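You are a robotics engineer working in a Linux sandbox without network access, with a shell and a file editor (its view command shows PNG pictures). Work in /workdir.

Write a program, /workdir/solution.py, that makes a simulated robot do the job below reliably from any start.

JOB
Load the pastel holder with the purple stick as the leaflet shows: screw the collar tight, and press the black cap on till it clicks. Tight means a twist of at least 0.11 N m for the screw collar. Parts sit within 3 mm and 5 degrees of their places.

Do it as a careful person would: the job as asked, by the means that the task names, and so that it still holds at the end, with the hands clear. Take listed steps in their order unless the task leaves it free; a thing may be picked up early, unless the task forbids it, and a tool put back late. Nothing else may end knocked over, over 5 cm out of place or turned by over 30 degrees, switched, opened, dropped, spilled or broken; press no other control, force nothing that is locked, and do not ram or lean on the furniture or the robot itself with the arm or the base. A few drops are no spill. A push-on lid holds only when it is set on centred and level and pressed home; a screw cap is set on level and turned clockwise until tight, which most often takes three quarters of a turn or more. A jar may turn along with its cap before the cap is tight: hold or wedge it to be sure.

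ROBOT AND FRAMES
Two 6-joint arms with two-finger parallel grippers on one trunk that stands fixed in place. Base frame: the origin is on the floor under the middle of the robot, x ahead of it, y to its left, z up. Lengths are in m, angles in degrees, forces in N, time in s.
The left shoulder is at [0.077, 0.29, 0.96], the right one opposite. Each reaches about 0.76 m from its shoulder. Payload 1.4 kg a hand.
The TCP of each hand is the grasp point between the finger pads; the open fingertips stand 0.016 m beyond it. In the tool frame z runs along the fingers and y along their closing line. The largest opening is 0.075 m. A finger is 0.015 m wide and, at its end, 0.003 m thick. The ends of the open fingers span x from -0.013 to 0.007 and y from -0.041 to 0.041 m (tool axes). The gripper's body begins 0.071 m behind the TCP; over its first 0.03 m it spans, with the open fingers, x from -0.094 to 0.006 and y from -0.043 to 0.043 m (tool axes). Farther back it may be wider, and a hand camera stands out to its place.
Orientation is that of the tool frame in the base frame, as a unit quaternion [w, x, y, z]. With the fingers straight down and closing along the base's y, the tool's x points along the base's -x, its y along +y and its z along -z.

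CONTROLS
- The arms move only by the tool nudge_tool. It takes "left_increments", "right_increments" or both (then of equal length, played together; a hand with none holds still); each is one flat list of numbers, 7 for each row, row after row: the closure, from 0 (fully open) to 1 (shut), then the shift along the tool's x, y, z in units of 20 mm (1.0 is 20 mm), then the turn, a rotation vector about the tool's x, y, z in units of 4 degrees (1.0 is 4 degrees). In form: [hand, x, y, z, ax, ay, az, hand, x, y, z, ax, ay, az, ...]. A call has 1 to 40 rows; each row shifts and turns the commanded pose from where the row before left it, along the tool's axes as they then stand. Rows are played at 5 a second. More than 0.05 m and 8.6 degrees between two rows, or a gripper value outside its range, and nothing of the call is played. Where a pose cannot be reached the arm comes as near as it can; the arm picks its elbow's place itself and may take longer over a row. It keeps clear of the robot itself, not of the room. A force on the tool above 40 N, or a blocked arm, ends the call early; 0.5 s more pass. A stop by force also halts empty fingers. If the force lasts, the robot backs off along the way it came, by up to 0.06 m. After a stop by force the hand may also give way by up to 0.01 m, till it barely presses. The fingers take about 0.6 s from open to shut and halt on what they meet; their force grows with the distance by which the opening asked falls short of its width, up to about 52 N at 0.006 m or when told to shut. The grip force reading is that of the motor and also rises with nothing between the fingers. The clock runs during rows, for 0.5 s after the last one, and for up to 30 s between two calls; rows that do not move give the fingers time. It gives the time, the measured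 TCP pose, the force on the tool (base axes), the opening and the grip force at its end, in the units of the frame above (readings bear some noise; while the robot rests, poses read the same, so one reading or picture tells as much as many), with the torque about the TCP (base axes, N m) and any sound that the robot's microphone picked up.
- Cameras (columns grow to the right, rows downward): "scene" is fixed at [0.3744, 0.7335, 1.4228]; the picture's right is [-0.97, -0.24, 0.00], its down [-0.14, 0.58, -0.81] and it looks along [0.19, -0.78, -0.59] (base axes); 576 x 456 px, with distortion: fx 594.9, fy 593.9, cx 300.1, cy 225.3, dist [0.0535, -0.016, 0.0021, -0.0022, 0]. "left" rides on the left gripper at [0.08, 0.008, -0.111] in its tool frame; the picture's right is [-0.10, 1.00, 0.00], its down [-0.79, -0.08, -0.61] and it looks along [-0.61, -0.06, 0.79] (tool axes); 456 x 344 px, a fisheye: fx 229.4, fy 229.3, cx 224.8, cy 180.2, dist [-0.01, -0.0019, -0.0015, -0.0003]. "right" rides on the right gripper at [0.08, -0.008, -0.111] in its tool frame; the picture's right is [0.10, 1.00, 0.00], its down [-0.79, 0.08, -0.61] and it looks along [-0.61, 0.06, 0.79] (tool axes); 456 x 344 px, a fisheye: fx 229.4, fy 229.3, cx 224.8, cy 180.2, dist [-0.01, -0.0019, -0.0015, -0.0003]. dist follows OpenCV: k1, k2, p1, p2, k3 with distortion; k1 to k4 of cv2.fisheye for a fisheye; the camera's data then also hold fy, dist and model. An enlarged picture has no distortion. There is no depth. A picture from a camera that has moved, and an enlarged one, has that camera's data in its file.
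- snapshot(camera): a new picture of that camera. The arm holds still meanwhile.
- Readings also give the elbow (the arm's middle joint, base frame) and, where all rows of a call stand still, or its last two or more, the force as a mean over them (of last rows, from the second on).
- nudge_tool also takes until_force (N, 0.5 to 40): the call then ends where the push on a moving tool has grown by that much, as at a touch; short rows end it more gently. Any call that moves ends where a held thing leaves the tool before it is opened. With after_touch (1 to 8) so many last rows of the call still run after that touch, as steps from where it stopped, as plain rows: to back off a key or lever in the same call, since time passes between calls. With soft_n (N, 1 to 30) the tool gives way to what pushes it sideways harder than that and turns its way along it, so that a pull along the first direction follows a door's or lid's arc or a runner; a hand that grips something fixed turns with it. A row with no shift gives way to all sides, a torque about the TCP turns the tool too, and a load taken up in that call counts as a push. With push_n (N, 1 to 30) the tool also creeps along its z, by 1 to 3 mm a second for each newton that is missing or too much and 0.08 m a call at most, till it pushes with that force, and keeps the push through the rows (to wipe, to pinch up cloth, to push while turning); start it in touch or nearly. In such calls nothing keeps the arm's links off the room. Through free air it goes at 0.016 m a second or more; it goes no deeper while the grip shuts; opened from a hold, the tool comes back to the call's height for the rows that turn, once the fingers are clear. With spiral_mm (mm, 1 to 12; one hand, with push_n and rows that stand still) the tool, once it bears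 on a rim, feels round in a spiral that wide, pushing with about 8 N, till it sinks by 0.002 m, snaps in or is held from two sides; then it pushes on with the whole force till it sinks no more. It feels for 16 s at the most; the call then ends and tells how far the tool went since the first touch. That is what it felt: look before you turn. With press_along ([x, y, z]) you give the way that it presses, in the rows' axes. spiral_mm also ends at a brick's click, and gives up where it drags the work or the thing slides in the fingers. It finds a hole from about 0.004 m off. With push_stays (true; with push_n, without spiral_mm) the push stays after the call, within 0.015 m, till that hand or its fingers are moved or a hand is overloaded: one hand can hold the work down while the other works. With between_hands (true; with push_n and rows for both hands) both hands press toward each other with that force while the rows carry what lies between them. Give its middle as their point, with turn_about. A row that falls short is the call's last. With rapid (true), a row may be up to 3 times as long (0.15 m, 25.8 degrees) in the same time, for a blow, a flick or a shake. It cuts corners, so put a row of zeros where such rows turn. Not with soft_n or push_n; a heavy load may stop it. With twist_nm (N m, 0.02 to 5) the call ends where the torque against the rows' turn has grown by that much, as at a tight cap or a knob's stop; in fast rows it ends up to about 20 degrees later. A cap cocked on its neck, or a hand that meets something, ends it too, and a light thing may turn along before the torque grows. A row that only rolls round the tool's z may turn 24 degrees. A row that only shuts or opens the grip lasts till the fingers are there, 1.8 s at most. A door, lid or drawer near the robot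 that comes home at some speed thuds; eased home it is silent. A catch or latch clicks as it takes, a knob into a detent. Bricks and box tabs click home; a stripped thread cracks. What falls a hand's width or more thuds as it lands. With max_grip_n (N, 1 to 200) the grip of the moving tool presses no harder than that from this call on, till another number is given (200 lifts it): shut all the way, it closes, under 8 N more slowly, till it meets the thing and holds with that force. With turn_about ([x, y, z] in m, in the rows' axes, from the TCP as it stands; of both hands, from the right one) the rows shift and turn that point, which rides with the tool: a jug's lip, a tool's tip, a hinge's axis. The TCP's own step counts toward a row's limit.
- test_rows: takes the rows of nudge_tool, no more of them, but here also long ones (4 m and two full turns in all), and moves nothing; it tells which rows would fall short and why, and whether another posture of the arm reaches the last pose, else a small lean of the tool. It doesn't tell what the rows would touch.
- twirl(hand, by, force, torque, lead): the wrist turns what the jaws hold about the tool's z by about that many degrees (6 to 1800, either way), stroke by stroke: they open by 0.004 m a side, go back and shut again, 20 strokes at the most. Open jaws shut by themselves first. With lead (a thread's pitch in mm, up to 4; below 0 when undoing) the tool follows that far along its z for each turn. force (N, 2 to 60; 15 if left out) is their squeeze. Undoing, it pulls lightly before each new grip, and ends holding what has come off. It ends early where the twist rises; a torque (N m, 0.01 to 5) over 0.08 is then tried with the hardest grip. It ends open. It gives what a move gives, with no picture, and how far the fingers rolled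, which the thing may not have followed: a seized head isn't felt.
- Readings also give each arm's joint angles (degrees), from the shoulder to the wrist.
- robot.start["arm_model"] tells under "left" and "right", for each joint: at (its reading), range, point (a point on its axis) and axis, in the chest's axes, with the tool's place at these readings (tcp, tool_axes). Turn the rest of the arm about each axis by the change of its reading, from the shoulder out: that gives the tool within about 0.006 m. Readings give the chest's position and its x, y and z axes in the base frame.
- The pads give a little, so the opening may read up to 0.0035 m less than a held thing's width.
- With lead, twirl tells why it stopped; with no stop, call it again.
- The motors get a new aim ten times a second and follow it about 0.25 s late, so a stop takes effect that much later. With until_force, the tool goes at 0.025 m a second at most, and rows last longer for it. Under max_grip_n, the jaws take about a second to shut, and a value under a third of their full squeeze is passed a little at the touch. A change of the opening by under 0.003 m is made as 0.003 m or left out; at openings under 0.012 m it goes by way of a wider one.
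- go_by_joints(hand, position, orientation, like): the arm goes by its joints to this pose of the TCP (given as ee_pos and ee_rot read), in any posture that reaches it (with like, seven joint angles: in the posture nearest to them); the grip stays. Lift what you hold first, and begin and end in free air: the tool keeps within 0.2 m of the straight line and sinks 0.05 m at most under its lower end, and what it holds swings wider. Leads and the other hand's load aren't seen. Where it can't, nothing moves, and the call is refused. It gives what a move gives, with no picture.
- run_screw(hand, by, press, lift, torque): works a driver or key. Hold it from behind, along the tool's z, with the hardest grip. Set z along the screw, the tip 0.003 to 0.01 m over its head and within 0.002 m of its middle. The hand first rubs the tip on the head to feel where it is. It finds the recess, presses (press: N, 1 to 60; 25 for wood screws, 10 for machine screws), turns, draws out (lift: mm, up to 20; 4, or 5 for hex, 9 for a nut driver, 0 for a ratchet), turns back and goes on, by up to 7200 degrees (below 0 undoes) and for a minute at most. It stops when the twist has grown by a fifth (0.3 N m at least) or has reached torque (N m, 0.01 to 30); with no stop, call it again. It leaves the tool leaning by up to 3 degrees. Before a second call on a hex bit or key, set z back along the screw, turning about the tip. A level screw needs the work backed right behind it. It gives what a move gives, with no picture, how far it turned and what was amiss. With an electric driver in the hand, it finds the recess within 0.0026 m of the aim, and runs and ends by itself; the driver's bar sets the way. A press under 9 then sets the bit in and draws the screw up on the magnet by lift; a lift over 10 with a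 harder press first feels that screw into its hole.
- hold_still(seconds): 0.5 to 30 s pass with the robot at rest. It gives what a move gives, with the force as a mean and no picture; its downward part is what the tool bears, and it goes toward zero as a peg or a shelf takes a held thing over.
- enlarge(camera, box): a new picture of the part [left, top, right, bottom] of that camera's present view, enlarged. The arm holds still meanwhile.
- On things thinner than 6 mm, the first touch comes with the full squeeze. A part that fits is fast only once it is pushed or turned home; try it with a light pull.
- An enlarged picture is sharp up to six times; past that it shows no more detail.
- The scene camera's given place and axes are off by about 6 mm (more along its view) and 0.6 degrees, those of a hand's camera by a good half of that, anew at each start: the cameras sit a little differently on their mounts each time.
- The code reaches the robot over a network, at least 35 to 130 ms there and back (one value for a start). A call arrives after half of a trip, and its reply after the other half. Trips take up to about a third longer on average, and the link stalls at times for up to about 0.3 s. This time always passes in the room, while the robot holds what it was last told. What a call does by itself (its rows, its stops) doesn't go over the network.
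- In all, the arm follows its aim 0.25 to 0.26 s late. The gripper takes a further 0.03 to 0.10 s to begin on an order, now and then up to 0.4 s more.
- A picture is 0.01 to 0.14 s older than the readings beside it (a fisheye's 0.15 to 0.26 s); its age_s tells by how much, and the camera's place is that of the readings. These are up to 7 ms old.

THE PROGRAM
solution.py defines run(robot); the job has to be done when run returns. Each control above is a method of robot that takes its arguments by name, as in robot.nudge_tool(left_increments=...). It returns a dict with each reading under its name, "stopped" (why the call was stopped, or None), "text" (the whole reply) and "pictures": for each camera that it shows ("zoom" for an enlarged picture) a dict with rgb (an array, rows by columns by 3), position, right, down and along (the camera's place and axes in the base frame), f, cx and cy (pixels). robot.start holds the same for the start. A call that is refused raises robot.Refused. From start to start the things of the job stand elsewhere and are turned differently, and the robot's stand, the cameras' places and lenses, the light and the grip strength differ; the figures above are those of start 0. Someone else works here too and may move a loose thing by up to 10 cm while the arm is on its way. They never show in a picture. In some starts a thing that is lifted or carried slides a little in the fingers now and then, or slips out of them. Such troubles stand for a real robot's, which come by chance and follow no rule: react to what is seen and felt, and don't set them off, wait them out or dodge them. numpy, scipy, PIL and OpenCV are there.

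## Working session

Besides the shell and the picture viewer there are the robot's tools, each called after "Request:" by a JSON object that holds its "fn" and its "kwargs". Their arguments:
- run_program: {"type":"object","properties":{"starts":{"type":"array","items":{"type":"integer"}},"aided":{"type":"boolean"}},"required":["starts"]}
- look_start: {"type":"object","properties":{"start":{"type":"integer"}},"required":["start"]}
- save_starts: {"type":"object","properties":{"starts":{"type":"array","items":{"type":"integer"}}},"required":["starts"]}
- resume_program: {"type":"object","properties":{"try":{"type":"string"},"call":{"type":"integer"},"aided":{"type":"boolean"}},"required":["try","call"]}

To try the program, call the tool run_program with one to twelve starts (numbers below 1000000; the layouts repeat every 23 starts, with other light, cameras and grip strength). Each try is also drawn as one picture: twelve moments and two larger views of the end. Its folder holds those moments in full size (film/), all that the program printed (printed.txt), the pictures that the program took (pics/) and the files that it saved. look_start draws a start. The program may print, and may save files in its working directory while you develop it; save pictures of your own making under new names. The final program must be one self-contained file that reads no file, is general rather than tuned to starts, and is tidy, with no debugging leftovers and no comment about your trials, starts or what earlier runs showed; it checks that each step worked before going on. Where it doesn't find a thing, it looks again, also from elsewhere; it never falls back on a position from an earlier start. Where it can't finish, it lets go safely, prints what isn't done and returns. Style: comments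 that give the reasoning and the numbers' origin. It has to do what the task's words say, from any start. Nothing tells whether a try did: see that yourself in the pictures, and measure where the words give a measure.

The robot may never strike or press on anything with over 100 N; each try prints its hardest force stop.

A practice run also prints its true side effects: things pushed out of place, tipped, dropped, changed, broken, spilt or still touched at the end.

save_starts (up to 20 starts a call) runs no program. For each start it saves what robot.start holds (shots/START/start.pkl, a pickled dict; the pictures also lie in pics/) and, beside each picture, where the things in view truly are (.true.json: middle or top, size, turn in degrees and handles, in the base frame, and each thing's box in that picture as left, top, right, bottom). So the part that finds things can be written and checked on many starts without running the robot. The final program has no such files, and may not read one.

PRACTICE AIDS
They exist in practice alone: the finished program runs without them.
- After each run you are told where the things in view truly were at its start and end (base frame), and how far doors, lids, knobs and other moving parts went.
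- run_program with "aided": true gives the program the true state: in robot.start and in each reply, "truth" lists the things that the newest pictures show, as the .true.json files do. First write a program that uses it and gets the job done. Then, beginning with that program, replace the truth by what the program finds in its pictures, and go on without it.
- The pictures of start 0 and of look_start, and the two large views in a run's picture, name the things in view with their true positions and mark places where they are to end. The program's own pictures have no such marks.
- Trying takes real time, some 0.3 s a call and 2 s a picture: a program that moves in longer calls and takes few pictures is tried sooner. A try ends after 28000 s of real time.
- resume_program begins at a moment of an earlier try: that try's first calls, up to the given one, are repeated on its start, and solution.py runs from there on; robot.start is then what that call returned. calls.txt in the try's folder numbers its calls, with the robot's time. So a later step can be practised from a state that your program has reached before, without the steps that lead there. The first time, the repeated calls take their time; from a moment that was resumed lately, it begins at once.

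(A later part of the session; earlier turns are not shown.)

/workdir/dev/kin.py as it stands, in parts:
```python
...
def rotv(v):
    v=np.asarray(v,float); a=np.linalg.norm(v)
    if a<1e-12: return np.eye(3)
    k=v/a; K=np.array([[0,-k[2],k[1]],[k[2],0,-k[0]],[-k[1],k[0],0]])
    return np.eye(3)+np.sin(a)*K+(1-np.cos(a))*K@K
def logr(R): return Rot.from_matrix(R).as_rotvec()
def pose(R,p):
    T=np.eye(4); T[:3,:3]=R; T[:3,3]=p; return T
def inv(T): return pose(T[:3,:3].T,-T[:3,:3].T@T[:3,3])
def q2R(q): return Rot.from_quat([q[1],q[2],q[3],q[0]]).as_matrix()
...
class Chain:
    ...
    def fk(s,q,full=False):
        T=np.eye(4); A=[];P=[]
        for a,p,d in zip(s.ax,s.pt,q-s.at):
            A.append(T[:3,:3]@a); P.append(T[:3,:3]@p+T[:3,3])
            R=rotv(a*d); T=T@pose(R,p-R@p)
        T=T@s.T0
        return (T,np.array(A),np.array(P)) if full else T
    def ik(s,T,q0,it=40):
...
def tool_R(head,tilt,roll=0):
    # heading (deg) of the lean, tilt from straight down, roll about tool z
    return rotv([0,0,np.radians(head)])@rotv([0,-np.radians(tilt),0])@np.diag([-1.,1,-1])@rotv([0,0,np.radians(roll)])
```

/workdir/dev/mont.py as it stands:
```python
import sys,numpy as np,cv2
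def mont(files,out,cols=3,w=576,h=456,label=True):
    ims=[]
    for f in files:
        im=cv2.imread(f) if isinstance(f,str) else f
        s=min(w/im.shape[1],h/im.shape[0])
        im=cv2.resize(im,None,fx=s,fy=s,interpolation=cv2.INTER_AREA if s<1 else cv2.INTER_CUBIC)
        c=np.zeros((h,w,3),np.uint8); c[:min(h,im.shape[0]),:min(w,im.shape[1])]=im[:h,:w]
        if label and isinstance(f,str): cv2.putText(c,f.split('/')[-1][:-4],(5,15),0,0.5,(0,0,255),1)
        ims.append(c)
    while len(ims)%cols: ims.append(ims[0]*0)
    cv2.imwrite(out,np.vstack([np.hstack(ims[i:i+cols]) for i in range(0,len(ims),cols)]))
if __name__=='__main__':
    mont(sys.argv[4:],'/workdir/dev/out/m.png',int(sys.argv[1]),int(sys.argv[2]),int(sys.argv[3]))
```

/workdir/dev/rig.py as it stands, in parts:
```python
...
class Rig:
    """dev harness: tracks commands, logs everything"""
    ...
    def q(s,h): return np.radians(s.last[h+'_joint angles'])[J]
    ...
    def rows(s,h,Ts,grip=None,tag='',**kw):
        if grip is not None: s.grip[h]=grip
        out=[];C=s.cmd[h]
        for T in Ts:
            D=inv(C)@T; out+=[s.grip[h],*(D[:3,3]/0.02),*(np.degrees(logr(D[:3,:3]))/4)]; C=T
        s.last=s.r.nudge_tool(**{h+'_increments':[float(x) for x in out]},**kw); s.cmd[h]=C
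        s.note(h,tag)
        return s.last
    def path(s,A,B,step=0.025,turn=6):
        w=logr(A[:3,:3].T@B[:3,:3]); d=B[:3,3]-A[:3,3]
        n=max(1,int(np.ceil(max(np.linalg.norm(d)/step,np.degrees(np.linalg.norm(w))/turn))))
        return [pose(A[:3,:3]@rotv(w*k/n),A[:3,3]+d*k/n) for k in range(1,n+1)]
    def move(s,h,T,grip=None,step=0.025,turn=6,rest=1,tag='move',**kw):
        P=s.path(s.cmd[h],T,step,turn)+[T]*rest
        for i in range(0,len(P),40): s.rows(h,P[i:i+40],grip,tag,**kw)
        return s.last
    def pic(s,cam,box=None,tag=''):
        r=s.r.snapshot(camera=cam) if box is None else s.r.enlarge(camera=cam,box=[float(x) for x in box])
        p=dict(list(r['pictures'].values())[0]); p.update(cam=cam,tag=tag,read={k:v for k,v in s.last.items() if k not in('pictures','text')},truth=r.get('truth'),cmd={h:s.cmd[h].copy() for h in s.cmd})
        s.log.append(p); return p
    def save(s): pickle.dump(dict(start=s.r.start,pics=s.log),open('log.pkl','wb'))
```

View /workdir/dev/out/m.png

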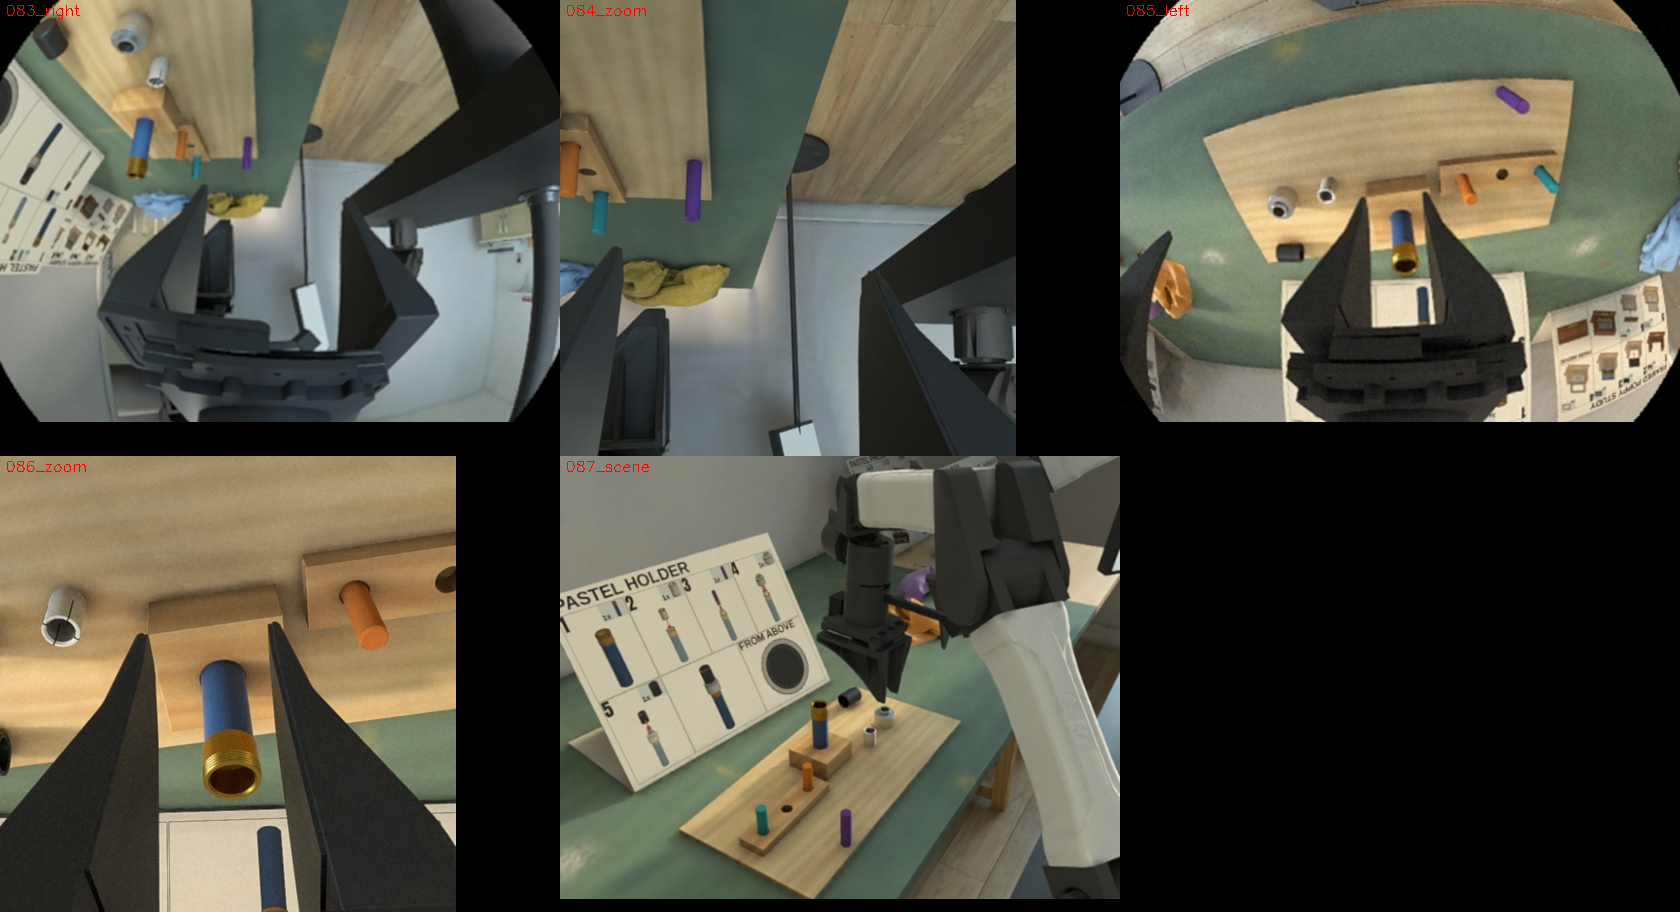

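```bash
cd /workdir; cat > dev/vis.py <<'E'
import numpy as np, cv2
from kin import *
class View:
    def __init__(s,p):
        s.p=p; s.rgb=p['rgb']; s.h,s.w=s.rgb.shape[:2]
        R=np.array([p['right'],p['down'],p['along']],float).T
        U,_,V=np.linalg.svd(R); s.T=pose(U@V,p['position']); s.T0=s.T.copy()
        s.f=np.array([p['f'],p.get('fy',p['f'])]); s.c=np.array([p['cx'],p['cy']])
        s.model=p.get('model'); s.k=p.get('dist')
        s.img=s.rgb.astype(np.float32)
    def proj(s,P,T=None):
        T=s.T if T is None else T
        X=(np.asarray(P,float)-T[:3,3])@T[:3,:3]
        if s.model=='fisheye':
            r=np.hypot(X[...,0],X[...,1])+1e-12; t=np.arctan2(r,X[...,2]); t2=t*t; k=s.k
            n=X[...,:2]*(t*(1+t2*(k[0]+t2*(k[1]+t2*(k[2]+t2*k[3]))))/r)[...,None]
        else:
            n=X[...,:2]/np.maximum(X[...,2:],1e-3)
            if s.model=='radial':
                k=s.k; x,y=n[...,0],n[...,1]; r2=np.minimum(x*x+y*y,2); g=1+r2*(k[0]+r2*(k[1]+r2*k[4]))
                n=np.stack([x*g+2*k[2]*x*y+k[3]*(r2+2*x*x),y*g+k[2]*(r2+2*y*y)+2*k[3]*x*y],-1)
        return n*s.f+s.c
    def sample(s,im,uv):
        uv=np.asarray(uv,np.float32)
        return cv2.remap(im,uv[...,0],uv[...,1],cv2.INTER_LINEAR,borderMode=cv2.BORDER_REPLICATE)
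    def inside(s,uv,m=2):
        return (uv[...,0]>m)&(uv[...,1]>m)&(uv[...,0]<s.w-1-m)&(uv[...,1]<s.h-1-m)
def board_pts(c,eye,n=(40,20)):
    P=[];N=[]
    for nx,ny,k in((1,0,n[0]),(-1,0,n[0]),(0,1,n[1]),(0,-1,n[1])):
        t=np.linspace(-0.97,0.97,k); nn=np.array([nx,ny,0.])
        mid=np.array([c[0]+0.11*nx,c[1]+0.22*ny,0.748])
        if (eye-mid)@nn>0: mid[2]=0.740
        P.append(mid+np.outer(t,[0.11*abs(ny),0.22*abs(nx),0])); N.append(np.tile(nn,(k,1)))
    return np.vstack(P),np.vstack(N)
def perturb(T,x): return pose(rotv(x[3:])@T[:3,:3],T[:3,3]+x[:3])
def fit_board(v,c,ranges=(30,15,6,3,3),dbg=None):
    im=cv2.GaussianBlur(v.img,(0,0),0.6)
    wood=(im[...,0]-im[...,1])/(im.sum(-1)+30)
    lum=im.sum(-1)
    for rg in ranges:
        P,N=board_pts(c,v.T[:3,3]); Tn=np.cross(N,[0,0,1.])
        uv=v.proj(P); t=v.proj(P+1e-3*Tn)-uv; t/=np.linalg.norm(t,axis=1)[:,None]
        n=np.stack([t[:,1],-t[:,0]],1); n*=np.sign(((v.proj(P+1e-3*N)-uv)*n).sum(1))[:,None]
        o=np.arange(-rg-3,rg+3.01,0.5); G=uv[:,None]+o[None,:,None]*n[:,None]
        W=v.sample(wood,G); Lm=v.sample(lum,G)
        a,b=W[:,:-12],W[:,12:]
        ok=(a>0.02)&(b<-0.005)&(Lm[:,:-12]>150)&(Lm[:,12:]>100)&v.inside(G[:,6:-6])
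        d=v.sample(im[...,0]-im[...,1],G); g=(d[:,4:-8]-d[:,8:-4])*ok
        i=np.clip(g.argmax(1),1,g.shape[1]-2); r=np.arange(len(i))
        sub=0.5*(g[r,i-1]-g[r,i+1])/np.minimum(g[r,i-1]-2*g[r,i]+g[r,i+1],-1e-6)
        off=o[6:-6][i]+0.5*np.clip(sub,-1,1); good=g[r,i]>5
        E=uv+off[:,None]*n
        for it in range(6):
            f=lambda x:((v.proj(P,perturb(v.T,x))-E)*n).sum(1)
            r0=f(np.zeros(6)); Jm=np.stack([(f(np.eye(6)[k]*1e-5)-r0)/1e-5 for k in range(6)],1)
            w=good/(1+(r0/max(0.5,rg/(2+it)))**2)
            pr=np.diag([1/0.02**2]*3+[1/0.1**2]*3)*0.1
            x0=np.r_[v.T[:3,3]-v.T0[:3,3],logr(v.T[:3,:3]@v.T0[:3,:3].T)]
            H=Jm.T@(Jm*w[:,None])+pr
            v.T=perturb(v.T,-np.linalg.solve(H,Jm.T@(w*r0)+pr@x0))
    inl=good&(np.abs(r0)<1)
    v.obs=(P[inl],E[inl],n[inl]); v.cov=np.linalg.inv(H)*0.3**2
    return inl.sum(),np.sqrt((r0[inl]**2).mean())
E
cat > dev/t3.py <<'E'
import pickle,sys; sys.path.insert(0,'/workdir/dev')
from vis import *
from mont import mont
np.set_printoptions(precision=1,suppress=True,linewidth=200)
for d in ('006_start3','006_start21'):
  L=pickle.load(open(f'/workdir/runs/{d}/log.pkl','rb'))
  c=[t for t in L['start']['truth'] if t['name']=='loading board'][0]['centre']
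  ims=[]
  for p in L['pics']:
        if 'model' not in p: continue
        v=View(p); n,rms=fit_board(v,c); h=p['cam']
        s=''
        if h!='scene':
            r=p['read']; M=pose(q2R(r[h+'_ee_rot']),r[h+'_ee_pos']); Mt=v.T@inv(v.T0)@M
            s=('tcp',(Mt[:3,3]-M[:3,3])*1e3,'rot(tool)',np.degrees(logr(M[:3,:3].T@Mt[:3,:3])))
        print(h[0],p['tag'],n,'%.2f'%rms,(v.T[:3,3]-v.T0[:3,3])*1e3,np.degrees(logr(v.T[:3,:3]@v.T0[:3,:3].T)),'sd%.1f'%(np.sqrt(np.diag(v.cov)[:3].sum())*1e3),*s)
        im=cv2.resize(v.rgb[...,::-1],None,fx=2,fy=2)
        for u in v.obs[1]: cv2.circle(im,tuple(int(x) for x in u*2+0.5),2,(0,0,255),-1)
        B=np.array([c[0]+0.03,c[1],0.853]); a=np.linspace(0,6.3,30)
        for u in v.proj(B+0.013*np.stack([np.cos(a),np.sin(a),0*a],1)): cv2.circle(im,tuple(int(x) for x in u*2+0.5),1,(0,255,0),-1)
        ims.append(im)
mont(ims[1:13:2],'/workdir/dev/out/m.png',3,600,452)
E
python3 dev/t3.py
```

```text
l 0 95 0.23 [-6.5  0.5  0.8] [ 2.4 -2.2 -1.8] sd1.6 tcp [-4.2  2.4  1.7] rot(tool) [-3.  -0.8  2.1]
l 1 91 0.21 [-5.4  0.7  1.2] [ 2.3 -2.2 -2.2] sd1.3 tcp [-2.9  2.4  2. ] rot(tool) [-3.  -0.8  2.2]
l 2 97 0.18 [ 3.3 -0.2  6.8] [ 2.4 -1.6 -1.8] sd1.5 tcp [4.2 3.8 4.4] rot(tool) [-2.4  1.6  1.7]
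l 3 98 0.26 [-10.3  -2.4  -2.1] [ 2.6 -1.9 -2.3] sd1.1 tcp [-6.2 -0.8  1. ] rot(tool) [-2.2 -2.4  2.2]
l 4 96 0.22 [-5.   0.8  0.4] [ 2.9 -2.  -0.8] sd1.0 tcp [-3.1  3.4  0.8] rot(tool) [-3.1 -0.4  1.9]
l 5 78 0.24 [ 2.7 -0.1  6.8] [ 2.9 -1.1 -1.3] sd1.3 tcp [1.9 2.6 2.8] rot(tool) [-1.9  1.9  2.1]
l 6 111 0.30 [-7.9  1.6 -2.9] [ 2.5 -2.2 -1.3] sd0.9 tcp [-5.2  2.2  1.2] rot(tool) [-1.9 -2.2  2.1]
l 7 69 0.16 [-6.1 -2.6 -0.2] [ 3.  -2.  -0.2] sd1.9 tcp [-4.8 -0.7  0.2] rot(tool) [-2.8 -0.4  2.2]
l 8 55 0.16 [-5.2 -1.8  0.9] [ 3.1 -1.7  0.1] sd3.1 tcp [-4.2  0.2  0.4] rot(tool) [-2.7 -0.   2.2]
l 9 51 0.19 [-4.2 -0.1 -1.5] [ 2.9 -1.2 -0.4] sd2.2 tcp [-3.6  0.5  1.5] rot(tool) [-1.9 -1.5  2.1]
l 10 52 0.15 [-0.8  5.4 -1. ] [ 2.4 -1.1 -0.9] sd4.2 tcp [-1.2  5.2 -1.8] rot(tool) [-1.5  0.2  2.3]
l 11 41 0.23 [ 2.2 -2.4  3.3] [ 3.  -1.3 -0.4] sd2.3 tcp [ 2.1 -1.  -1.9] rot(tool) [-1.7  2.1  2. ]
l 12 50 0.18 [ 3.2 12.1 -2. ] [ 1.8 -0.8 -1.3] sd4.0 tcp [ 2.1 10.6 -2.7] rot(tool) [-0.7  0.2  2.3]
l 13 68 0.32 [-2.9  4.1 -1.7] [ 2.7 -1.6 -0.2] sd0.9 tcp [-2.5  4.8 -1.7] rot(tool) [-2.1 -0.1  2.3]
l 14 91 0.24 [-4.   2.4  1.4] [ 2.2 -2.1 -1.9] sd1.3 tcp [-1.5  4.4  2.2] rot(tool) [-3.  -0.8  1.9]
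r 0 73 0.21 [ 0.7 -7.5  3.6] [-0.3  1.9  0.2] sd1.9 tcp [-2.9 -7.8  1.2] rot(tool) [-1.   1.7 -0. ]
r 1 65 0.21 [ 4.2 -7.3  5.6] [-0.2  2.2 -0.1] sd1.7 tcp [-0.1 -7.7  3.1] rot(tool) [-1.2  1.9  0.1]
r 2 69 0.31 [-4.4  1.2  4.5] [-0.7  1.5 -0.4] sd1.6 tcp [-7.4 -0.8  2.3] rot(tool) [0.8 1.5 0.4]
r 3 50 0.38 [-21.4 -29.9 -30.7] [ 3.6 -3.6 -0. ] sd3.4 tcp [-14.6 -23.1 -24.7] rot(tool) [ 2.6 -4.4 -0. ]
r 4 76 0.30 [-1.5 -5.8  2.8] [-1.   2.1  0.4] sd1.3 tcp [-5.1 -6.6 -1.5] rot(tool) [-0.6  2.3 -0.3]
r 5 75 0.24 [  0.3 -11.2  -0.4] [-0.9  1.9  0.7] sd1.4 tcp [ -2.5 -11.2  -4.4] rot(tool) [ 0.4  2.  -0.9]
r 6 72 0.28 [-0.  -9.2  1.4] [-0.3  1.7  0.5] sd1.8 tcp [-3.3 -9.2 -0.2] rot(tool) [-1.6  0.9 -0. ]
r 7 69 0.22 [  1.7 -10.8  -1.2] [-1.1  1.8  0.8] sd1.4 tcp [ -0.9 -10.4  -6.1] rot(tool) [-0.6  2.2 -0.5]
r 8 57 0.29 [ 0.8 -9.9 -3.3] [-1.3  1.5  0.9] sd1.7 tcp [-1.5 -9.3 -7.9] rot(tool) [-0.4  2.  -0.8]
r 9 58 0.20 [  3.9 -11.7  -3.8] [-0.5  1.8  1. ] sd1.3 tcp [  0.6 -11.3  -6.1] rot(tool) [-1.8  1.1  0.2]
r 10 55 0.29 [-0.2 -8.2 -3. ] [-1.6  1.6  0.6] sd1.6 tcp [-2.2 -8.4 -8.2] rot(tool) [-0.1  2.3 -0.6]
r 11 52 0.13 [  2.1 -13.   -3.3] [-1.3  2.1  1.1] sd2.4 tcp [  0.5 -11.2  -8.6] rot(tool) [ 0.2  2.2 -1.6]
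r 12 54 0.23 [-0.2 -8.3 -4.1] [-1.5  1.7  0.9] sd1.5 tcp [-2.8 -7.7 -9.3] rot(tool) [-0.5  2.2 -0.9]
r 13 63 0.19 [ -2.2 -10.2  -2.6] [-1.5  1.8  0.9] sd0.9 tcp [-4.4 -9.4 -8.2] rot(tool) [-0.5  2.3 -0.7]
r 14 66 0.25 [ 3.  -4.8  6.8] [-0.4  2.3 -0.1] sd1.8 tcp [-1.3 -5.6  4.1] rot(tool) [-1.1  2.   0.1]
s  61 0.24 [-2.5  3.7  3.5] [0.6 0.2 0.2] sd3.4
r grip 63 0.26 [ -3.4 -10.9  -1.1] [ 0.3  1.9 -0.5] sd2.9 tcp [ -3.1 -10.8  -0.3] rot(tool) [-1.  -0.2  1.6]
l grip 100 0.18 [-7.1 -0.7 -2. ] [ 2.4 -2.2 -2. ] sd1.0 tcp [-3.2  0.9  1. ] rot(tool) [-2.4 -2.2  2. ]
s grip 92 0.31 [0.3 5.5 4.4] [0.6 0.4 0.1] sd2.3
l 0 88 0.19 [ 7.3 -6.4 -5.1] [ 2.8  0.7 -0.2] sd1.5 tcp [ 5.8 -1.5 -8.4] rot(tool) [-2.   2.   0.3]
l 1 95 0.22 [ 8.3 -6.5 -6.3] [ 2.8  0.5 -0.4] sd1.1 tcp [ 7.  -1.6 -9.2] rot(tool) [-2.1  1.9  0.4]
l 2 87 0.18 [ 7.4 -7.4 -5.5] [2.9 1.1 0.1] sd1.8 tcp [ 5.4 -1.7 -9.6] rot(tool) [ 0.   3.1 -0.2]
l 3 92 0.23 [ 9.1 -1.  -9.6] [ 2.9  0.9 -0.5] sd0.9 tcp [  7.3   3.9 -10.5] rot(tool) [-3.   0.5  0.5]
l 4 87 0.19 [10.1 -4.1 -5.8] [2.9 1.1 0.5] sd0.9 tcp [  9.1   0.8 -10.5] rot(tool) [-2.1  2.4  0.2]
l 5 74 0.15 [  5.4 -10.4  -4. ] [2.6 1.3 0.2] sd2.1 tcp [ 4.  -6.6 -9.8] rot(tool) [-0.2  2.9 -0.1]
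l 6 105 0.26 [12.3  1.7 -7.5] [3.  0.5 0.2] sd0.8 tcp [11.6  6.  -9. ] rot(tool) [-2.9  0.6  0.9]
l 7 70 0.18 [12.  -3.4 -3.9] [2.4 1.5 0.3] sd1.9 tcp [11.2 -0.9 -9.7] rot(tool) [-1.3  2.5  0.5]
l 8 49 0.19 [ 9.3 -4.3 -1.7] [2.7 1.5 0.8] sd10.5 tcp [ 9.3 -1.1 -8.1] rot(tool) [-1.7  2.7  0.4]
l 9 53 0.14 [15.5  2.2 -4.5] [2.9 1.4 0.5] sd2.9 tcp [14.8  5.  -7.6] rot(tool) [-2.6  1.2  1.5]
l 10 48 0.17 [13.  -1.4 -3.6] [2.4 2.4 0.2] sd10.0 tcp [ 11.6   0.7 -11.1] rot(tool) [-0.8  3.3  0.4]
l 11 40 0.19 [  4.6 -10.1  -2.8] [2.6 1.8 0.6] sd3.0 tcp [ 4.8 -8.1 -9.9] rot(tool) [ 0.   3.1 -0.7]
l 12 48 0.25 [15.5 -5.4 -1. ] [2.9 3.1 0.9] sd8.6 tcp [ 14.4  -1.6 -10.6] rot(tool) [-1.3  4.2 -0.1]
l 13 62 0.33 [12.4  0.6 -5.2] [2.2 1.5 0.1] sd0.9 tcp [ 11.7   1.8 -11. ] rot(tool) [-0.8  2.4  0.7]
l 14 94 0.20 [ 9.7 -4.3 -6. ] [ 2.6  0.6 -0.1] sd1.1 tcp [ 8.4  0.6 -8.9] rot(tool) [-1.9  1.9  0.2]
r 0 82 0.32 [ 7.6 -2.   1.4] [-1.2  3.   2.7] sd1.8 tcp [-0.5 -0.8 -3.4] rot(tool) [-0.8  3.2 -2.6]
r 1 72 0.25 [ 9.7 -3.6 -0.1] [-0.8  3.1  2.7] sd1.2 tcp [ 1.3 -2.2 -4.2] rot(tool) [-0.9  3.1 -2.7]
r 2 80 0.25 [ 5.3 -3.7 -1.2] [-0.8  3.1  2.9] sd1.0 tcp [-0.7 -1.3 -5.3] rot(tool) [ 1.3  2.9 -2.9]
r 3 77 0.24 [10.7 -1.5 -3.3] [-1.1  3.5  2.5] sd1.7 tcp [ 0.3 -3.1 -5.5] rot(tool) [-2.9  2.3 -2.5]
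r 4 84 0.31 [ 7.1 -2.3 -2.3] [-2.   2.9  3.4] sd0.9 tcp [-1.  -0.1 -9. ] rot(tool) [-0.8  3.5 -3.3]
r 5 85 0.34 [ 5.8 -7.  -3.3] [-2.7  2.8  2.9] sd0.9 tcp [ 1.3 -5.2 -9.4] rot(tool) [ 1.5  2.9 -3.6]
r 6 81 0.23 [10.2  0.7 -2.1] [-1.3  2.9  3.2] sd1.6 tcp [ 0.4  1.6 -6.8] rot(tool) [-2.9  2.5 -2.4]
r 7 73 0.16 [10.8 -6.9 -3.2] [-2.7  2.7  3.2] sd1.5 tcp [  4.3  -3.4 -11.7] rot(tool) [-1.1  3.7 -3.1]
r 8 64 0.13 [ 9.8 -6.3 -4.9] [-2.9  2.3  3. ] sd1.4 tcp [  4.   -2.6 -13.3] rot(tool) [-0.9  3.5 -3.2]
r 9 58 0.15 [ 6.8 -1.2 -5.7] [-1.9  1.6  2.9] sd1.1 tcp [ -0.4  -0.  -11.2] rot(tool) [-2.4  2.4 -1.8]
r 10 64 0.14 [ 9.  -6.3 -6.5] [-3.   2.5  3.1] sd1.1 tcp [  3.   -2.8 -15.2] rot(tool) [-0.9  3.7 -3.2]
r 11 53 0.14 [  9.3 -10.2  -4.5] [-3.6  3.6  2.8] sd2.9 tcp [  6.9  -5.9 -13.1] rot(tool) [ 1.1  3.4 -4.6]
r 12 65 0.14 [ 8.9 -5.2 -6.2] [-3.   2.6  3.2] sd1.1 tcp [  2.7  -1.4 -15.2] rot(tool) [-1.   3.8 -3.3]
r 13 70 0.29 [ 4.5 -1.2 -4.4] [-3.6  2.2  2.7] sd0.9 tcp [ -0.2   2.1 -13.4] rot(tool) [-0.4  3.7 -3.3]
r 14 75 0.27 [ 8.5 -3.  -1.2] [-0.9  3.   3.1] sd1.2 tcp [-0.1 -1.3 -5.3] rot(tool) [-0.9  3.  -3.1]
s  69 0.23 [-62.2 -18.   50.2] [ 2.8 -1.9  1.6] sd3.0
r grip 58 0.20 [ 0.2  2.  -3.9] [-0.8  1.3  1.8] sd2.9 tcp [-4.6  1.4 -5.6] rot(tool) [-2.2  0.8 -0.4]
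l grip 92 0.23 [10.2 -1.3 -8.9] [ 3.1  0.3 -0.2] sd1.2 tcp [ 9.6  4.4 -9.7] rot(tool) [-3.1  0.3  0.2]
s grip 90 0.23 [-1.7 -5.4 -4.3] [-0.1  0.3 -0. ] sd2.1
```

View /workdir/dev/out/m.png

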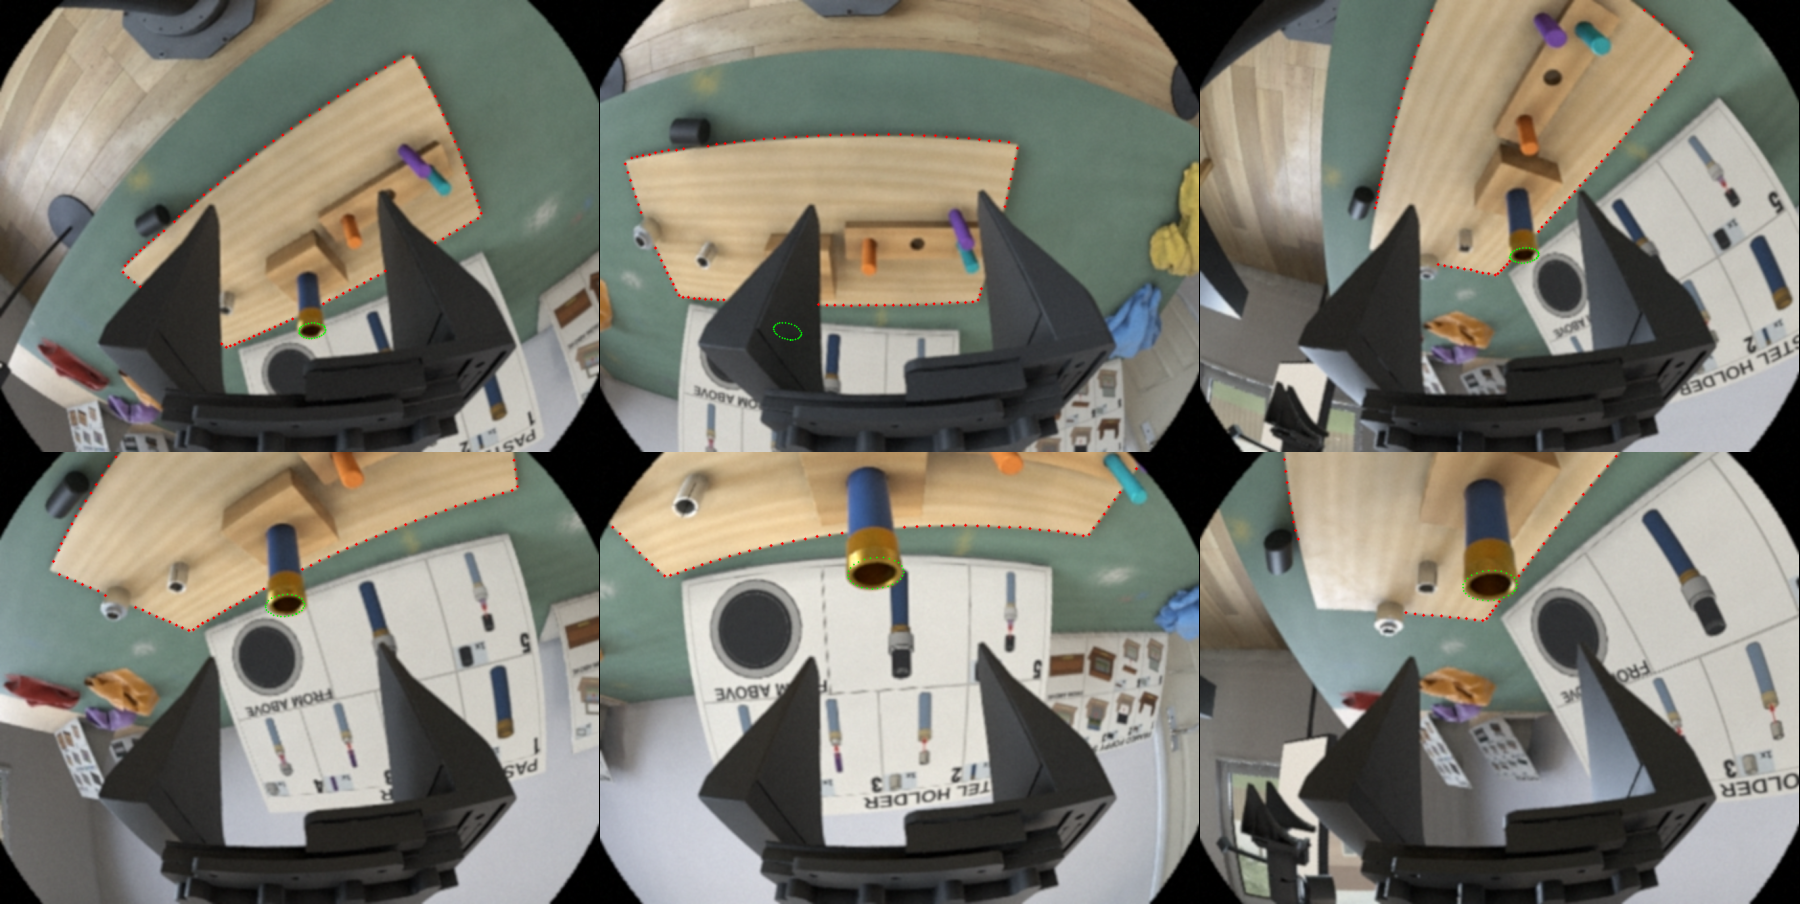

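```bash
cd /workdir; cat > dev/t4.py <<'E'
import pickle,sys; sys.path.insert(0,'/workdir/dev')
from vis import *
from scipy.optimize import least_squares
np.set_printoptions(precision=2,suppress=True,linewidth=200)
def se3(x): return pose(rotv(x[3:]),x[:3])
for d in ('006_start3','006_start21'):
  L=pickle.load(open(f'/workdir/runs/{d}/log.pkl','rb'))
  c=[t for t in L['start']['truth'] if t['name']=='loading board'][0]['centre']
  for h in('left','right'):
    ch=Chain(L['start'],h); V=[]
    for p in L['pics']:
        if 'model' not in p or p['cam']!=h: continue
        v=View(p); n,rms=fit_board(v,c)
        if np.linalg.norm(v.T[:3,3]-v.T0[:3,3])>0.03: continue
        r=p['read']; v.q=np.radians(r[h+'_joint angles'])[J]
        # camera place is finer than the quaternion
        v.M=pose(q2R(r[h+'_ee_rot']),r[h+'_ee_pos']); v.C=inv(v.M)@v.T0
        F,v.A,v.P=ch.fk(v.q,True); v.lag=ch.ik(v.M,v.q)-ch.ik(p['cmd'][h],v.q)
        # crude gravity moments: masses at elbow, wrist, hand
        pts=[(1.5,(v.P[1]+v.P[2])/2,1),(1.0,(v.P[2]+v.P[3])/2,2),(0.5,v.P[4],3),(0.8,F[:3,3]-0.11*F[:3,2],5)]
        v.g=np.array([sum(m*np.cross(x-v.P[j],[0,0,-9.8])@v.A[j] for m,x,k in pts if k>=j) for j in range(6)])
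        V.append(v)
    print(d,h,'mount',np.mean([v.C[:3,3] for v in V],0)*1e3,np.std([v.C[:3,3] for v in V],0)*1e3)
    def pred(v,x):
        dq=x[0:6]+x[18:24]*v.g+x[24:30]*np.tanh(v.lag/0.003)+x[30:36]*(v.q-np.radians([30,35,75,50,90,0]))
        T=v.T0@se3(x[12:18])
        for j in range(5,-1,-1):
            R=rotv(v.A[j]*dq[j]); T=pose(R,v.P[j]-R@v.P[j])@T
        R=rotv(x[9:12]); return pose(R,v.P[0]-R@v.P[0]+x[6:9])@T
    sd=dict(off=(slice(0,6),[0.04]*6),base=(slice(6,12),[0.005]*3+[0.02]*3),cam=(slice(12,18),[0.003]*3+[0.005]*3),sag=(slice(18,24),[0.005]*3+[0.02]*3),play=(slice(24,30),[0.005]*6),gain=(slice(30,36),[0.02]*6))
    for use in (['off','cam'],['off','cam','base'],['off','cam','base','sag'],['off','cam','base','play'],['off','cam','base','gain'],['off','cam','base','sag','play','gain']):
        S=np.zeros(36)
        for u in use: S[sd[u][0]]=sd[u][1]
        idx=np.nonzero(S)[0]
        def f(y):
            x=np.zeros(36); x[idx]=y*S[idx]
            return np.concatenate([((v.proj(v.obs[0],pred(v,x))-v.obs[1])*v.obs[2]).sum(1)/0.5 for v in V]+[y])
        r=least_squares(f,np.zeros(len(idx)),method='lm'); x=np.zeros(36); x[idx]=r.x*S[idx]
        print('  ',use,'rms %.3f'%(0.5*np.sqrt((r.fun[:-len(idx)]**2).mean())),'|y|2 %.0f'%(r.x**2).sum())
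        if len(use) in(2,6): print('      off',np.degrees(x[:6]),'base',x[6:9]*1e3,np.degrees(x[9:12]),'cam',x[12:15]*1e3,np.degrees(x[15:18]),'\n      sag',np.degrees(x[18:24]),'play',np.degrees(x[24:30]),'gain%',x[30:]*100)
E
python3 dev/t4.py
```

```text
006_start3 left mount [  81.43    8.13 -110.01] [0.36 0.23 0.43]
   ['off', 'cam'] rms 0.756 |y|2 8
      off [ 0.85 -0.02  0.5  -0.84  2.69 -1.4 ] base [0. 0. 0.] [0. 0. 0.] cam [-0.05 -2.06 -6.22] [-0.24  0.04  0.15] 
      sag [0. 0. 0. 0. 0. 0.] play [0. 0. 0. 0. 0. 0.] gain% [0. 0. 0. 0. 0. 0.]
   ['off', 'cam', 'base'] rms 0.564 |y|2 20
   ['off', 'cam', 'base', 'sag'] rms 0.525 |y|2 26
   ['off', 'cam', 'base', 'play'] rms 0.332 |y|2 15
   ['off', 'cam', 'base', 'gain'] rms 0.509 |y|2 20
   ['off', 'cam', 'base', 'sag', 'play', 'gain'] rms 0.291 |y|2 20
      off [ 0.5  -0.46  1.43 -1.23  2.62 -1.41] base [ 2.49 -8.78  1.14] [ 0.15 -1.03 -0.13] cam [ 2.46 -5.56 -3.64] [ 0.26 -0.21 -0.21] 
      sag [ 0.   -0.    0.05  1.09  1.51 -0.  ] play [0.2  0.08 0.02 0.01 0.1  0.06] gain% [ 1.48  1.9   0.8   1.24  0.68 -0.17]
006_start3 right mount [  81.22   -7.48 -110.82] [0.2  0.32 0.31]
   ['off', 'cam'] rms 0.957 |y|2 9
      off [-0.89  0.93  0.36  0.82 -0.9  -1.15] base [0. 0. 0.] [0. 0. 0.] cam [-1.69  1.57 -5.64] [-0.53  0.21  0.01] 
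      sag [0. 0. 0. 0. 0. 0.] play [0. 0. 0. 0. 0. 0.] gain% [0. 0. 0. 0. 0. 0.]
   ['off', 'cam', 'base'] rms 0.751 |y|2 27
   ['off', 'cam', 'base', 'sag'] rms 0.678 |y|2 33
   ['off', 'cam', 'base', 'play'] rms 0.385 |y|2 18
   ['off', 'cam', 'base', 'gain'] rms 0.669 |y|2 27
   ['off', 'cam', 'base', 'sag', 'play', 'gain'] rms 0.325 |y|2 15
      off [-0.58 -0.17  1.6   0.38 -2.04 -0.65] base [ 8.44 -0.41  5.9 ] [-0.58 -1.   -0.15] cam [ 1.16 -3.92 -3.4 ] [-0.34 -0.13 -0.14] 
      sag [ 0.    0.09 -0.06  1.22 -0.12 -0.72] play [0.2  0.11 0.03 0.04 0.09 0.09] gain% [ 0.15 -0.51  0.63  1.59 -0.59 -0.01]
006_start21 left mount [  81.34    7.64 -110.06] [0.34 0.27 0.3 ]
   ['off', 'cam'] rms 1.070 |y|2 22
      off [ 0.33  1.27 -0.2   0.97  2.43  0.2 ] base [0. 0. 0.] [0. 0. 0.] cam [3.96 4.28 9.43] [-0.27 -0.65 -0.11] 
      sag [0. 0. 0. 0. 0. 0.] play [0. 0. 0. 0. 0. 0.] gain% [0. 0. 0. 0. 0. 0.]
   ['off', 'cam', 'base'] rms 0.759 |y|2 27
   ['off', 'cam', 'base', 'sag'] rms 0.726 |y|2 47
   ['off', 'cam', 'base', 'play'] rms 0.385 |y|2 20
   ['off', 'cam', 'base', 'gain'] rms 0.701 |y|2 28
   ['off', 'cam', 'base', 'sag', 'play', 'gain'] rms 0.282 |y|2 33
      off [0.37 1.23 0.02 0.94 1.64 0.22] base [11.3  -4.05  2.95] [ 0.48 -0.25 -0.09] cam [ 1.18 -2.66 12.64] [-0.06 -0.11 -0.13] 
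      sag [ 0.   -0.22  0.38  0.95  1.08  0.14] play [0.2  0.13 0.03 0.03 0.08 0.04] gain% [ 1.06  2.62  0.07  0.92  0.2  -0.36]
006_start21 right mount [  81.19   -8.   -110.83] [0.17 0.38 0.28]
   ['off', 'cam'] rms 1.183 |y|2 13
      off [-0.21  1.2   0.25  1.3  -0.05 -3.47] base [0. 0. 0.] [0. 0. 0.] cam [-1.65  1.87  3.75] [-0.32  0.51  0.51] 
      sag [0. 0. 0. 0. 0. 0.] play [0. 0. 0. 0. 0. 0.] gain% [0. 0. 0. 0. 0. 0.]
   ['off', 'cam', 'base'] rms 0.806 |y|2 23
   ['off', 'cam', 'base', 'sag'] rms 0.740 |y|2 44
   ['off', 'cam', 'base', 'play'] rms 0.409 |y|2 16
   ['off', 'cam', 'base', 'gain'] rms 0.726 |y|2 27
   ['off', 'cam', 'base', 'sag', 'play', 'gain'] rms 0.321 |y|2 23
      off [-0.16  0.83  0.12  1.65 -1.24 -3.01] base [13.22  3.29  4.82] [-0.76 -0.16 -0.04] cam [ 2.22 -3.6   5.54] [-0.11  0.09  0.03] 
      sag [ 0.   -0.15  0.36  0.79  0.54  0.  ] play [ 0.2   0.1   0.   -0.    0.11  0.08] gain% [1.13 2.44 0.53 1.05 0.19 0.14]
```

```bash
cd /workdir; cat > solution.py <<'E'
import sys; sys.path.insert(0,'/workdir/dev')
from rig import *
def run(robot):
    g=Rig(robot); rec=[]
    try:
        h='left'; ch=g.ch[h]
        g.move('right',pose(tool_R(0,10),[0.3,-0.40,0.98]))
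        g.move(h,pose(tool_R(-30,40),[0.50,0.05,0.92]))
        q0=ch.ik(g.cmd[h],g.q(h)); F0=ch.fk(q0)
        seq=list(np.arange(0.25,3.01,0.25))+list(np.arange(2.75,-2.1,-0.25))+list(np.arange(-1.5,2.1,0.5))+[2,2,2]
        for a in seq:
            qc=q0+np.radians(a)*np.array([0.4,1,1,-1,0.6,0.6])
            r=g.rows(h,[ch.fk(qc)],tag='id')
            rec.append((qc,{k:v for k,v in r.items() if k!='pictures'}))
        pickle.dump(rec,open('rec.pkl','wb'))
        # fingers against the leaflet
        g.move(h,pose(tool_R(0,35),[0.52,0.10,0.92]))
        for gr in (0,0.5,0.8,1):
            g.rows(h,[g.cmd[h]]*4,grip=gr)
            g.pic(h,[140,110,310,244],tag='fing')
        g.pic(h,[195,130,271,206],tag='fing')
        # side view of the left fingers
        g.move(h,pose(tool_R(0,0),[0.40,0.05,0.85]),grip=0.3)
        g.move('right',pose(tool_R(90,50),[0.40,-0.08,0.90]))
        g.pic('right',tag='side'); g.pic('right',[175,100,295,220],tag='side')
        g.move('right',pose(tool_R(90,50),[0.40,-0.05,0.895]))
        g.pic('right',tag='side'); g.pic('right',[175,80,295,200],tag='side')
    finally: g.save()
E
```

```text
(no output)
```

Request:
{"fn": "run_program", "kwargs": {"starts": [22], "aided": true}}

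```text
start 22: the program ran to its end; ended at 54 s after 62 calls; force stops 0; side effects: none; picture: runs/007_start22/film.png
truly, at the start (base frame, m): collet middle [0.469, 0.0, 0.762], turned -80.0 degrees; purple pastel stick middle [0.516, 0.191, 0.775], turned -108.0 degrees; screw collar middle [0.423, 0.03, 0.763], turned 70.0 degrees; holder cap middle [0.585, -0.072, 0.762], turned 150.0 degrees; orange pastel stick middle [0.487, 0.125, 0.775], turned -90.0 degrees; teal pastel stick middle [0.487, 0.225, 0.775], turned -90.0 degrees; holder barrel middle [0.517, 0.05, 0.8], turned -90.0 degrees; loading board middle [0.487, 0.05, 0.76], turned -90.0 degrees; red duster middle [0.469, -0.653, 0.754], its own corners [[0.552, -0.592, 0.741], [0.549, -0.706, 0.741], [0.478, -0.767, 0.741], [0.348, -0.623, 0.741]], 42% lying open
truly, at the end (base frame, m): collet middle [0.469, 0.0, 0.762], turned -80.0 degrees; purple pastel stick middle [0.516, 0.191, 0.775], turned -108.0 degrees; screw collar middle [0.423, 0.03, 0.763], turned 70.0 degrees; holder cap middle [0.585, -0.072, 0.762], turned 150.0 degrees; holder barrel middle [0.517, 0.05, 0.8], turned -90.0 degrees; orange pastel stick middle [0.487, 0.125, 0.775], turned -90.0 degrees; loading board middle [0.487, 0.05, 0.76], turned -90.0 degrees; teal pastel stick middle [0.487, 0.225, 0.775], turned -90.0 degrees; holder leaflet middle [0.757, -0.029, 0.873], turned -85.0 degrees
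```

```bash
cd /workdir; d=$(ls -d runs/* | tail -1); echo $d; python3 dev/mont.py 3 560 456 $(ls $d/pics/*.png | tail -9); cat > dev/t5.py <<E
import pickle,sys; sys.path.insert(0,'/workdir/dev')
from kin import *
np.set_printoptions(precision=2,suppress=True,linewidth=200)
L=pickle.load(open('$d/log.pkl','rb')); rec=pickle.load(open('$d/rec.pkl','rb'))
c=Chain(L['start'],'left'); q0=None
for qc,r in rec:
    q=np.radians(r['left_joint angles'])[J]
    M=pose(q2R(r['left_ee_rot']),r['left_ee_pos']); qm=(c.ik(M,q)+q)/2
    if q0 is None: q0=qc
    print(np.degrees(qc-q0)[1].round(2),np.degrees(qm-q0),'lag',np.degrees(qm-qc),r['left_contact_force'])
E
python3 dev/t5.py
```

```text
runs/007_start22
0.0 [ 0.25 -1.02 -0.84  0.98  0.34  0.21] lag [ 0.25 -1.02 -0.84  0.98  0.34  0.21] [0.4, 0.1, 2.0]
0.25 [ 0.27 -0.8  -0.82  0.74  0.36  0.27] lag [ 0.17 -1.05 -1.07  0.99  0.21  0.12] [0.3, -0.6, 2.4]
0.5 [ 0.28 -0.69 -0.41  0.61  0.43  0.29] lag [ 0.08 -1.19 -0.91  1.11  0.13 -0.01] [0.1, -0.7, 1.0]
0.75 [ 0.32 -0.48 -0.06  0.24  0.48  0.33] lag [ 0.02 -1.23 -0.81  0.99  0.03 -0.12] [-0.2, 0.4, 1.1]
1.0 [ 0.38 -0.39  0.45 -0.32  0.42  0.3 ] lag [-0.02 -1.39 -0.55  0.68 -0.18 -0.3 ] [-0.2, -0.5, 1.4]
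1.25 [ 0.51 -0.05  0.78 -0.66  0.52  0.47] lag [ 0.01 -1.3  -0.47  0.59 -0.23 -0.28] [-0.1, -1.6, 1.6]
1.5 [ 0.54  0.44  0.68 -0.62  0.47  0.5 ] lag [-0.06 -1.06 -0.82  0.88 -0.43 -0.4 ] [0.2, 0.3, 1.2]
1.75 [ 0.56  0.58  0.94 -0.92  0.48  0.51] lag [-0.14 -1.17 -0.81  0.83 -0.57 -0.54] [0.7, -0.1, 0.8]
2.0 [ 0.6   0.92  1.33 -1.38  0.62  0.65] lag [-0.2  -1.08 -0.67  0.62 -0.58 -0.55] [0.1, 0.6, 1.0]
2.25 [ 0.61  0.96  2.06 -2.    0.57  0.61] lag [-0.29 -1.29 -0.19  0.25 -0.78 -0.74] [-0.7, -0.2, 2.3]
2.5 [ 0.67  1.19  2.2  -2.25  0.65  0.78] lag [-0.33 -1.31 -0.3   0.25 -0.85 -0.72] [0.9, 0.6, 2.0]
2.75 [ 0.7   1.82  2.09 -2.16  0.68  0.94] lag [-0.4  -0.93 -0.66  0.59 -0.97 -0.71] [-0.1, 1.5, 1.7]
2.5 [ 0.69  1.82  2.09 -2.16  0.74  1.04] lag [-0.31 -0.68 -0.41  0.34 -0.76 -0.46] [-1.5, 0.5, 0.5]
2.25 [ 0.68  1.81  2.09 -2.15  0.74  1.03] lag [-0.22 -0.44 -0.16  0.1  -0.61 -0.32] [0.6, -0.8, 0.0]
2.0 [ 0.68  1.76  2.07 -2.14  0.73  1.03] lag [-0.12 -0.24  0.07 -0.14 -0.47 -0.17] [-1.1, 0.9, -0.5]
1.75 [ 0.68  1.72  2.16 -2.25  0.69  1.01] lag [-0.02 -0.03  0.41 -0.5  -0.36 -0.04] [-0.9, 1.2, -1.0]
1.5 [ 0.6   1.72  2.12 -2.1   0.67  0.96] lag [-0.    0.22  0.62 -0.6  -0.23  0.06] [-1.5, 2.3, -1.3]
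1.25 [ 0.6   1.74  2.06 -1.94  0.7   0.95] lag [ 0.1   0.49  0.81 -0.69 -0.05  0.2 ] [-0.6, 1.7, -1.2]
1.0 [ 0.48  1.75  1.63 -1.45  0.65  0.91] lag [ 0.08  0.75  0.63 -0.45  0.05  0.31] [-2.1, 1.3, -1.9]
0.75 [ 0.4   1.74  1.65 -1.32  0.57  0.89] lag [ 0.1   0.99  0.9  -0.57  0.12  0.44] [0.5, -0.8, -1.9]
0.5 [ 0.39  1.72  1.42 -1.29  0.6   0.86] lag [ 0.19  1.22  0.92 -0.79  0.3   0.56] [-1.6, 0.8, -2.1]
0.25 [ 0.35  1.71  0.94 -0.74  0.55  0.74] lag [ 0.25  1.46  0.69 -0.49  0.4   0.59] [-1.3, 0.0, -2.1]
0.0 [ 0.29  1.69  0.94 -0.56  0.46  0.63] lag [ 0.29  1.69  0.94 -0.56  0.46  0.63] [-0.2, -0.8, -1.8]
-0.25 [ 0.3   1.59  0.53 -0.38  0.54  0.51] lag [ 0.4   1.84  0.78 -0.63  0.69  0.66] [-0.7, -0.1, -1.7]
-0.5 [ 0.26  0.97  0.58 -0.35  0.47  0.34] lag [ 0.46  1.47  1.08 -0.85  0.77  0.64] [-0.3, -0.3, -2.5]
-0.75 [ 0.17  0.97 -0.15  0.26  0.34  0.22] lag [ 0.47  1.72  0.6  -0.49  0.79  0.67] [0.5, 0.7, -2.2]
-1.0 [ 0.07  0.94 -0.4   0.71  0.27  0.07] lag [ 0.47  1.94  0.6  -0.29  0.87  0.67] [-0.4, 1.3, -2.2]
-1.25 [ 0.07  0.3  -0.41  0.76  0.27 -0.  ] lag [ 0.57  1.55  0.84 -0.49  1.02  0.75] [0.1, -1.1, -1.5]
-1.5 [-0.12  0.17 -0.7   1.17 -0.09 -0.52] lag [ 0.48  1.67  0.8  -0.33  0.81  0.38] [-0.3, -0.7, -1.4]
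-1.75 [-0.25 -0.11 -0.76  1.23 -0.47 -0.66] lag [ 0.45  1.64  0.99 -0.52  0.58  0.39] [-0.4, -0.2, -1.9]
-2.0 [-0.3  -0.2  -1.49  1.62 -0.44 -0.8 ] lag [ 0.5   1.8   0.51 -0.38  0.76  0.4 ] [-0.1, -0.4, -1.7]
-2.25 [-0.52 -0.61 -1.52  1.8  -0.85 -0.8 ] lag [ 0.38  1.64  0.73 -0.45  0.5   0.55] [-0.8, -0.9, -1.7]
-1.75 [-0.51 -0.65 -1.43  1.75 -0.83 -0.84] lag [ 0.19  1.1   0.32 -0.    0.22  0.21] [0.4, -0.6, -1.3]
-1.25 [-0.44 -0.64 -1.42  1.74 -0.82 -0.83] lag [ 0.06  0.61 -0.17  0.49 -0.07 -0.08] [-0.3, 0.1, -1.3]
-0.75 [-0.3  -0.63 -1.23  1.26 -0.68 -0.73] lag [ 0.    0.12 -0.48  0.51 -0.23 -0.28] [2.6, -0.6, 0.6]
-0.25 [-0.2  -0.58 -0.89  0.93 -0.68 -0.74] lag [-0.1  -0.33 -0.64  0.68 -0.53 -0.59] [1.7, -0.8, 1.7]
0.25 [-0.14 -0.61 -0.63  0.6  -0.47 -0.48] lag [-0.24 -0.86 -0.88  0.85 -0.62 -0.63] [0.0, 0.9, 1.4]
0.75 [-0.09 -0.51 -0.02  0.3  -0.23 -0.18] lag [-0.39 -1.26 -0.77  1.05 -0.68 -0.63] [-0.9, 0.5, 1.0]
1.25 [ 0.09  0.29  0.4  -0.15 -0.07  0.06] lag [-0.41 -0.96 -0.85  1.1  -0.82 -0.69] [0.6, 0.5, -0.2]
1.75 [ 0.29  0.43  1.1  -0.93  0.18  0.22] lag [-0.41 -1.32 -0.65  0.82 -0.87 -0.83] [0.2, 0.6, 1.0]
1.75 [ 0.3   0.61  1.18 -1.05  0.29  0.22] lag [-0.4  -1.14 -0.57  0.7  -0.76 -0.83] [-0.3, 1.7, 0.6]
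1.75 [ 0.3   0.65  1.11 -0.96  0.28  0.23] lag [-0.4  -1.1  -0.64  0.79 -0.77 -0.82] [-0.2, 1.1, 0.6]
1.75 [ 0.31  0.69  1.18 -0.98  0.28  0.23] lag [-0.39 -1.06 -0.57  0.77 -0.77 -0.82] [-0.4, 0.6, 2.0]
```

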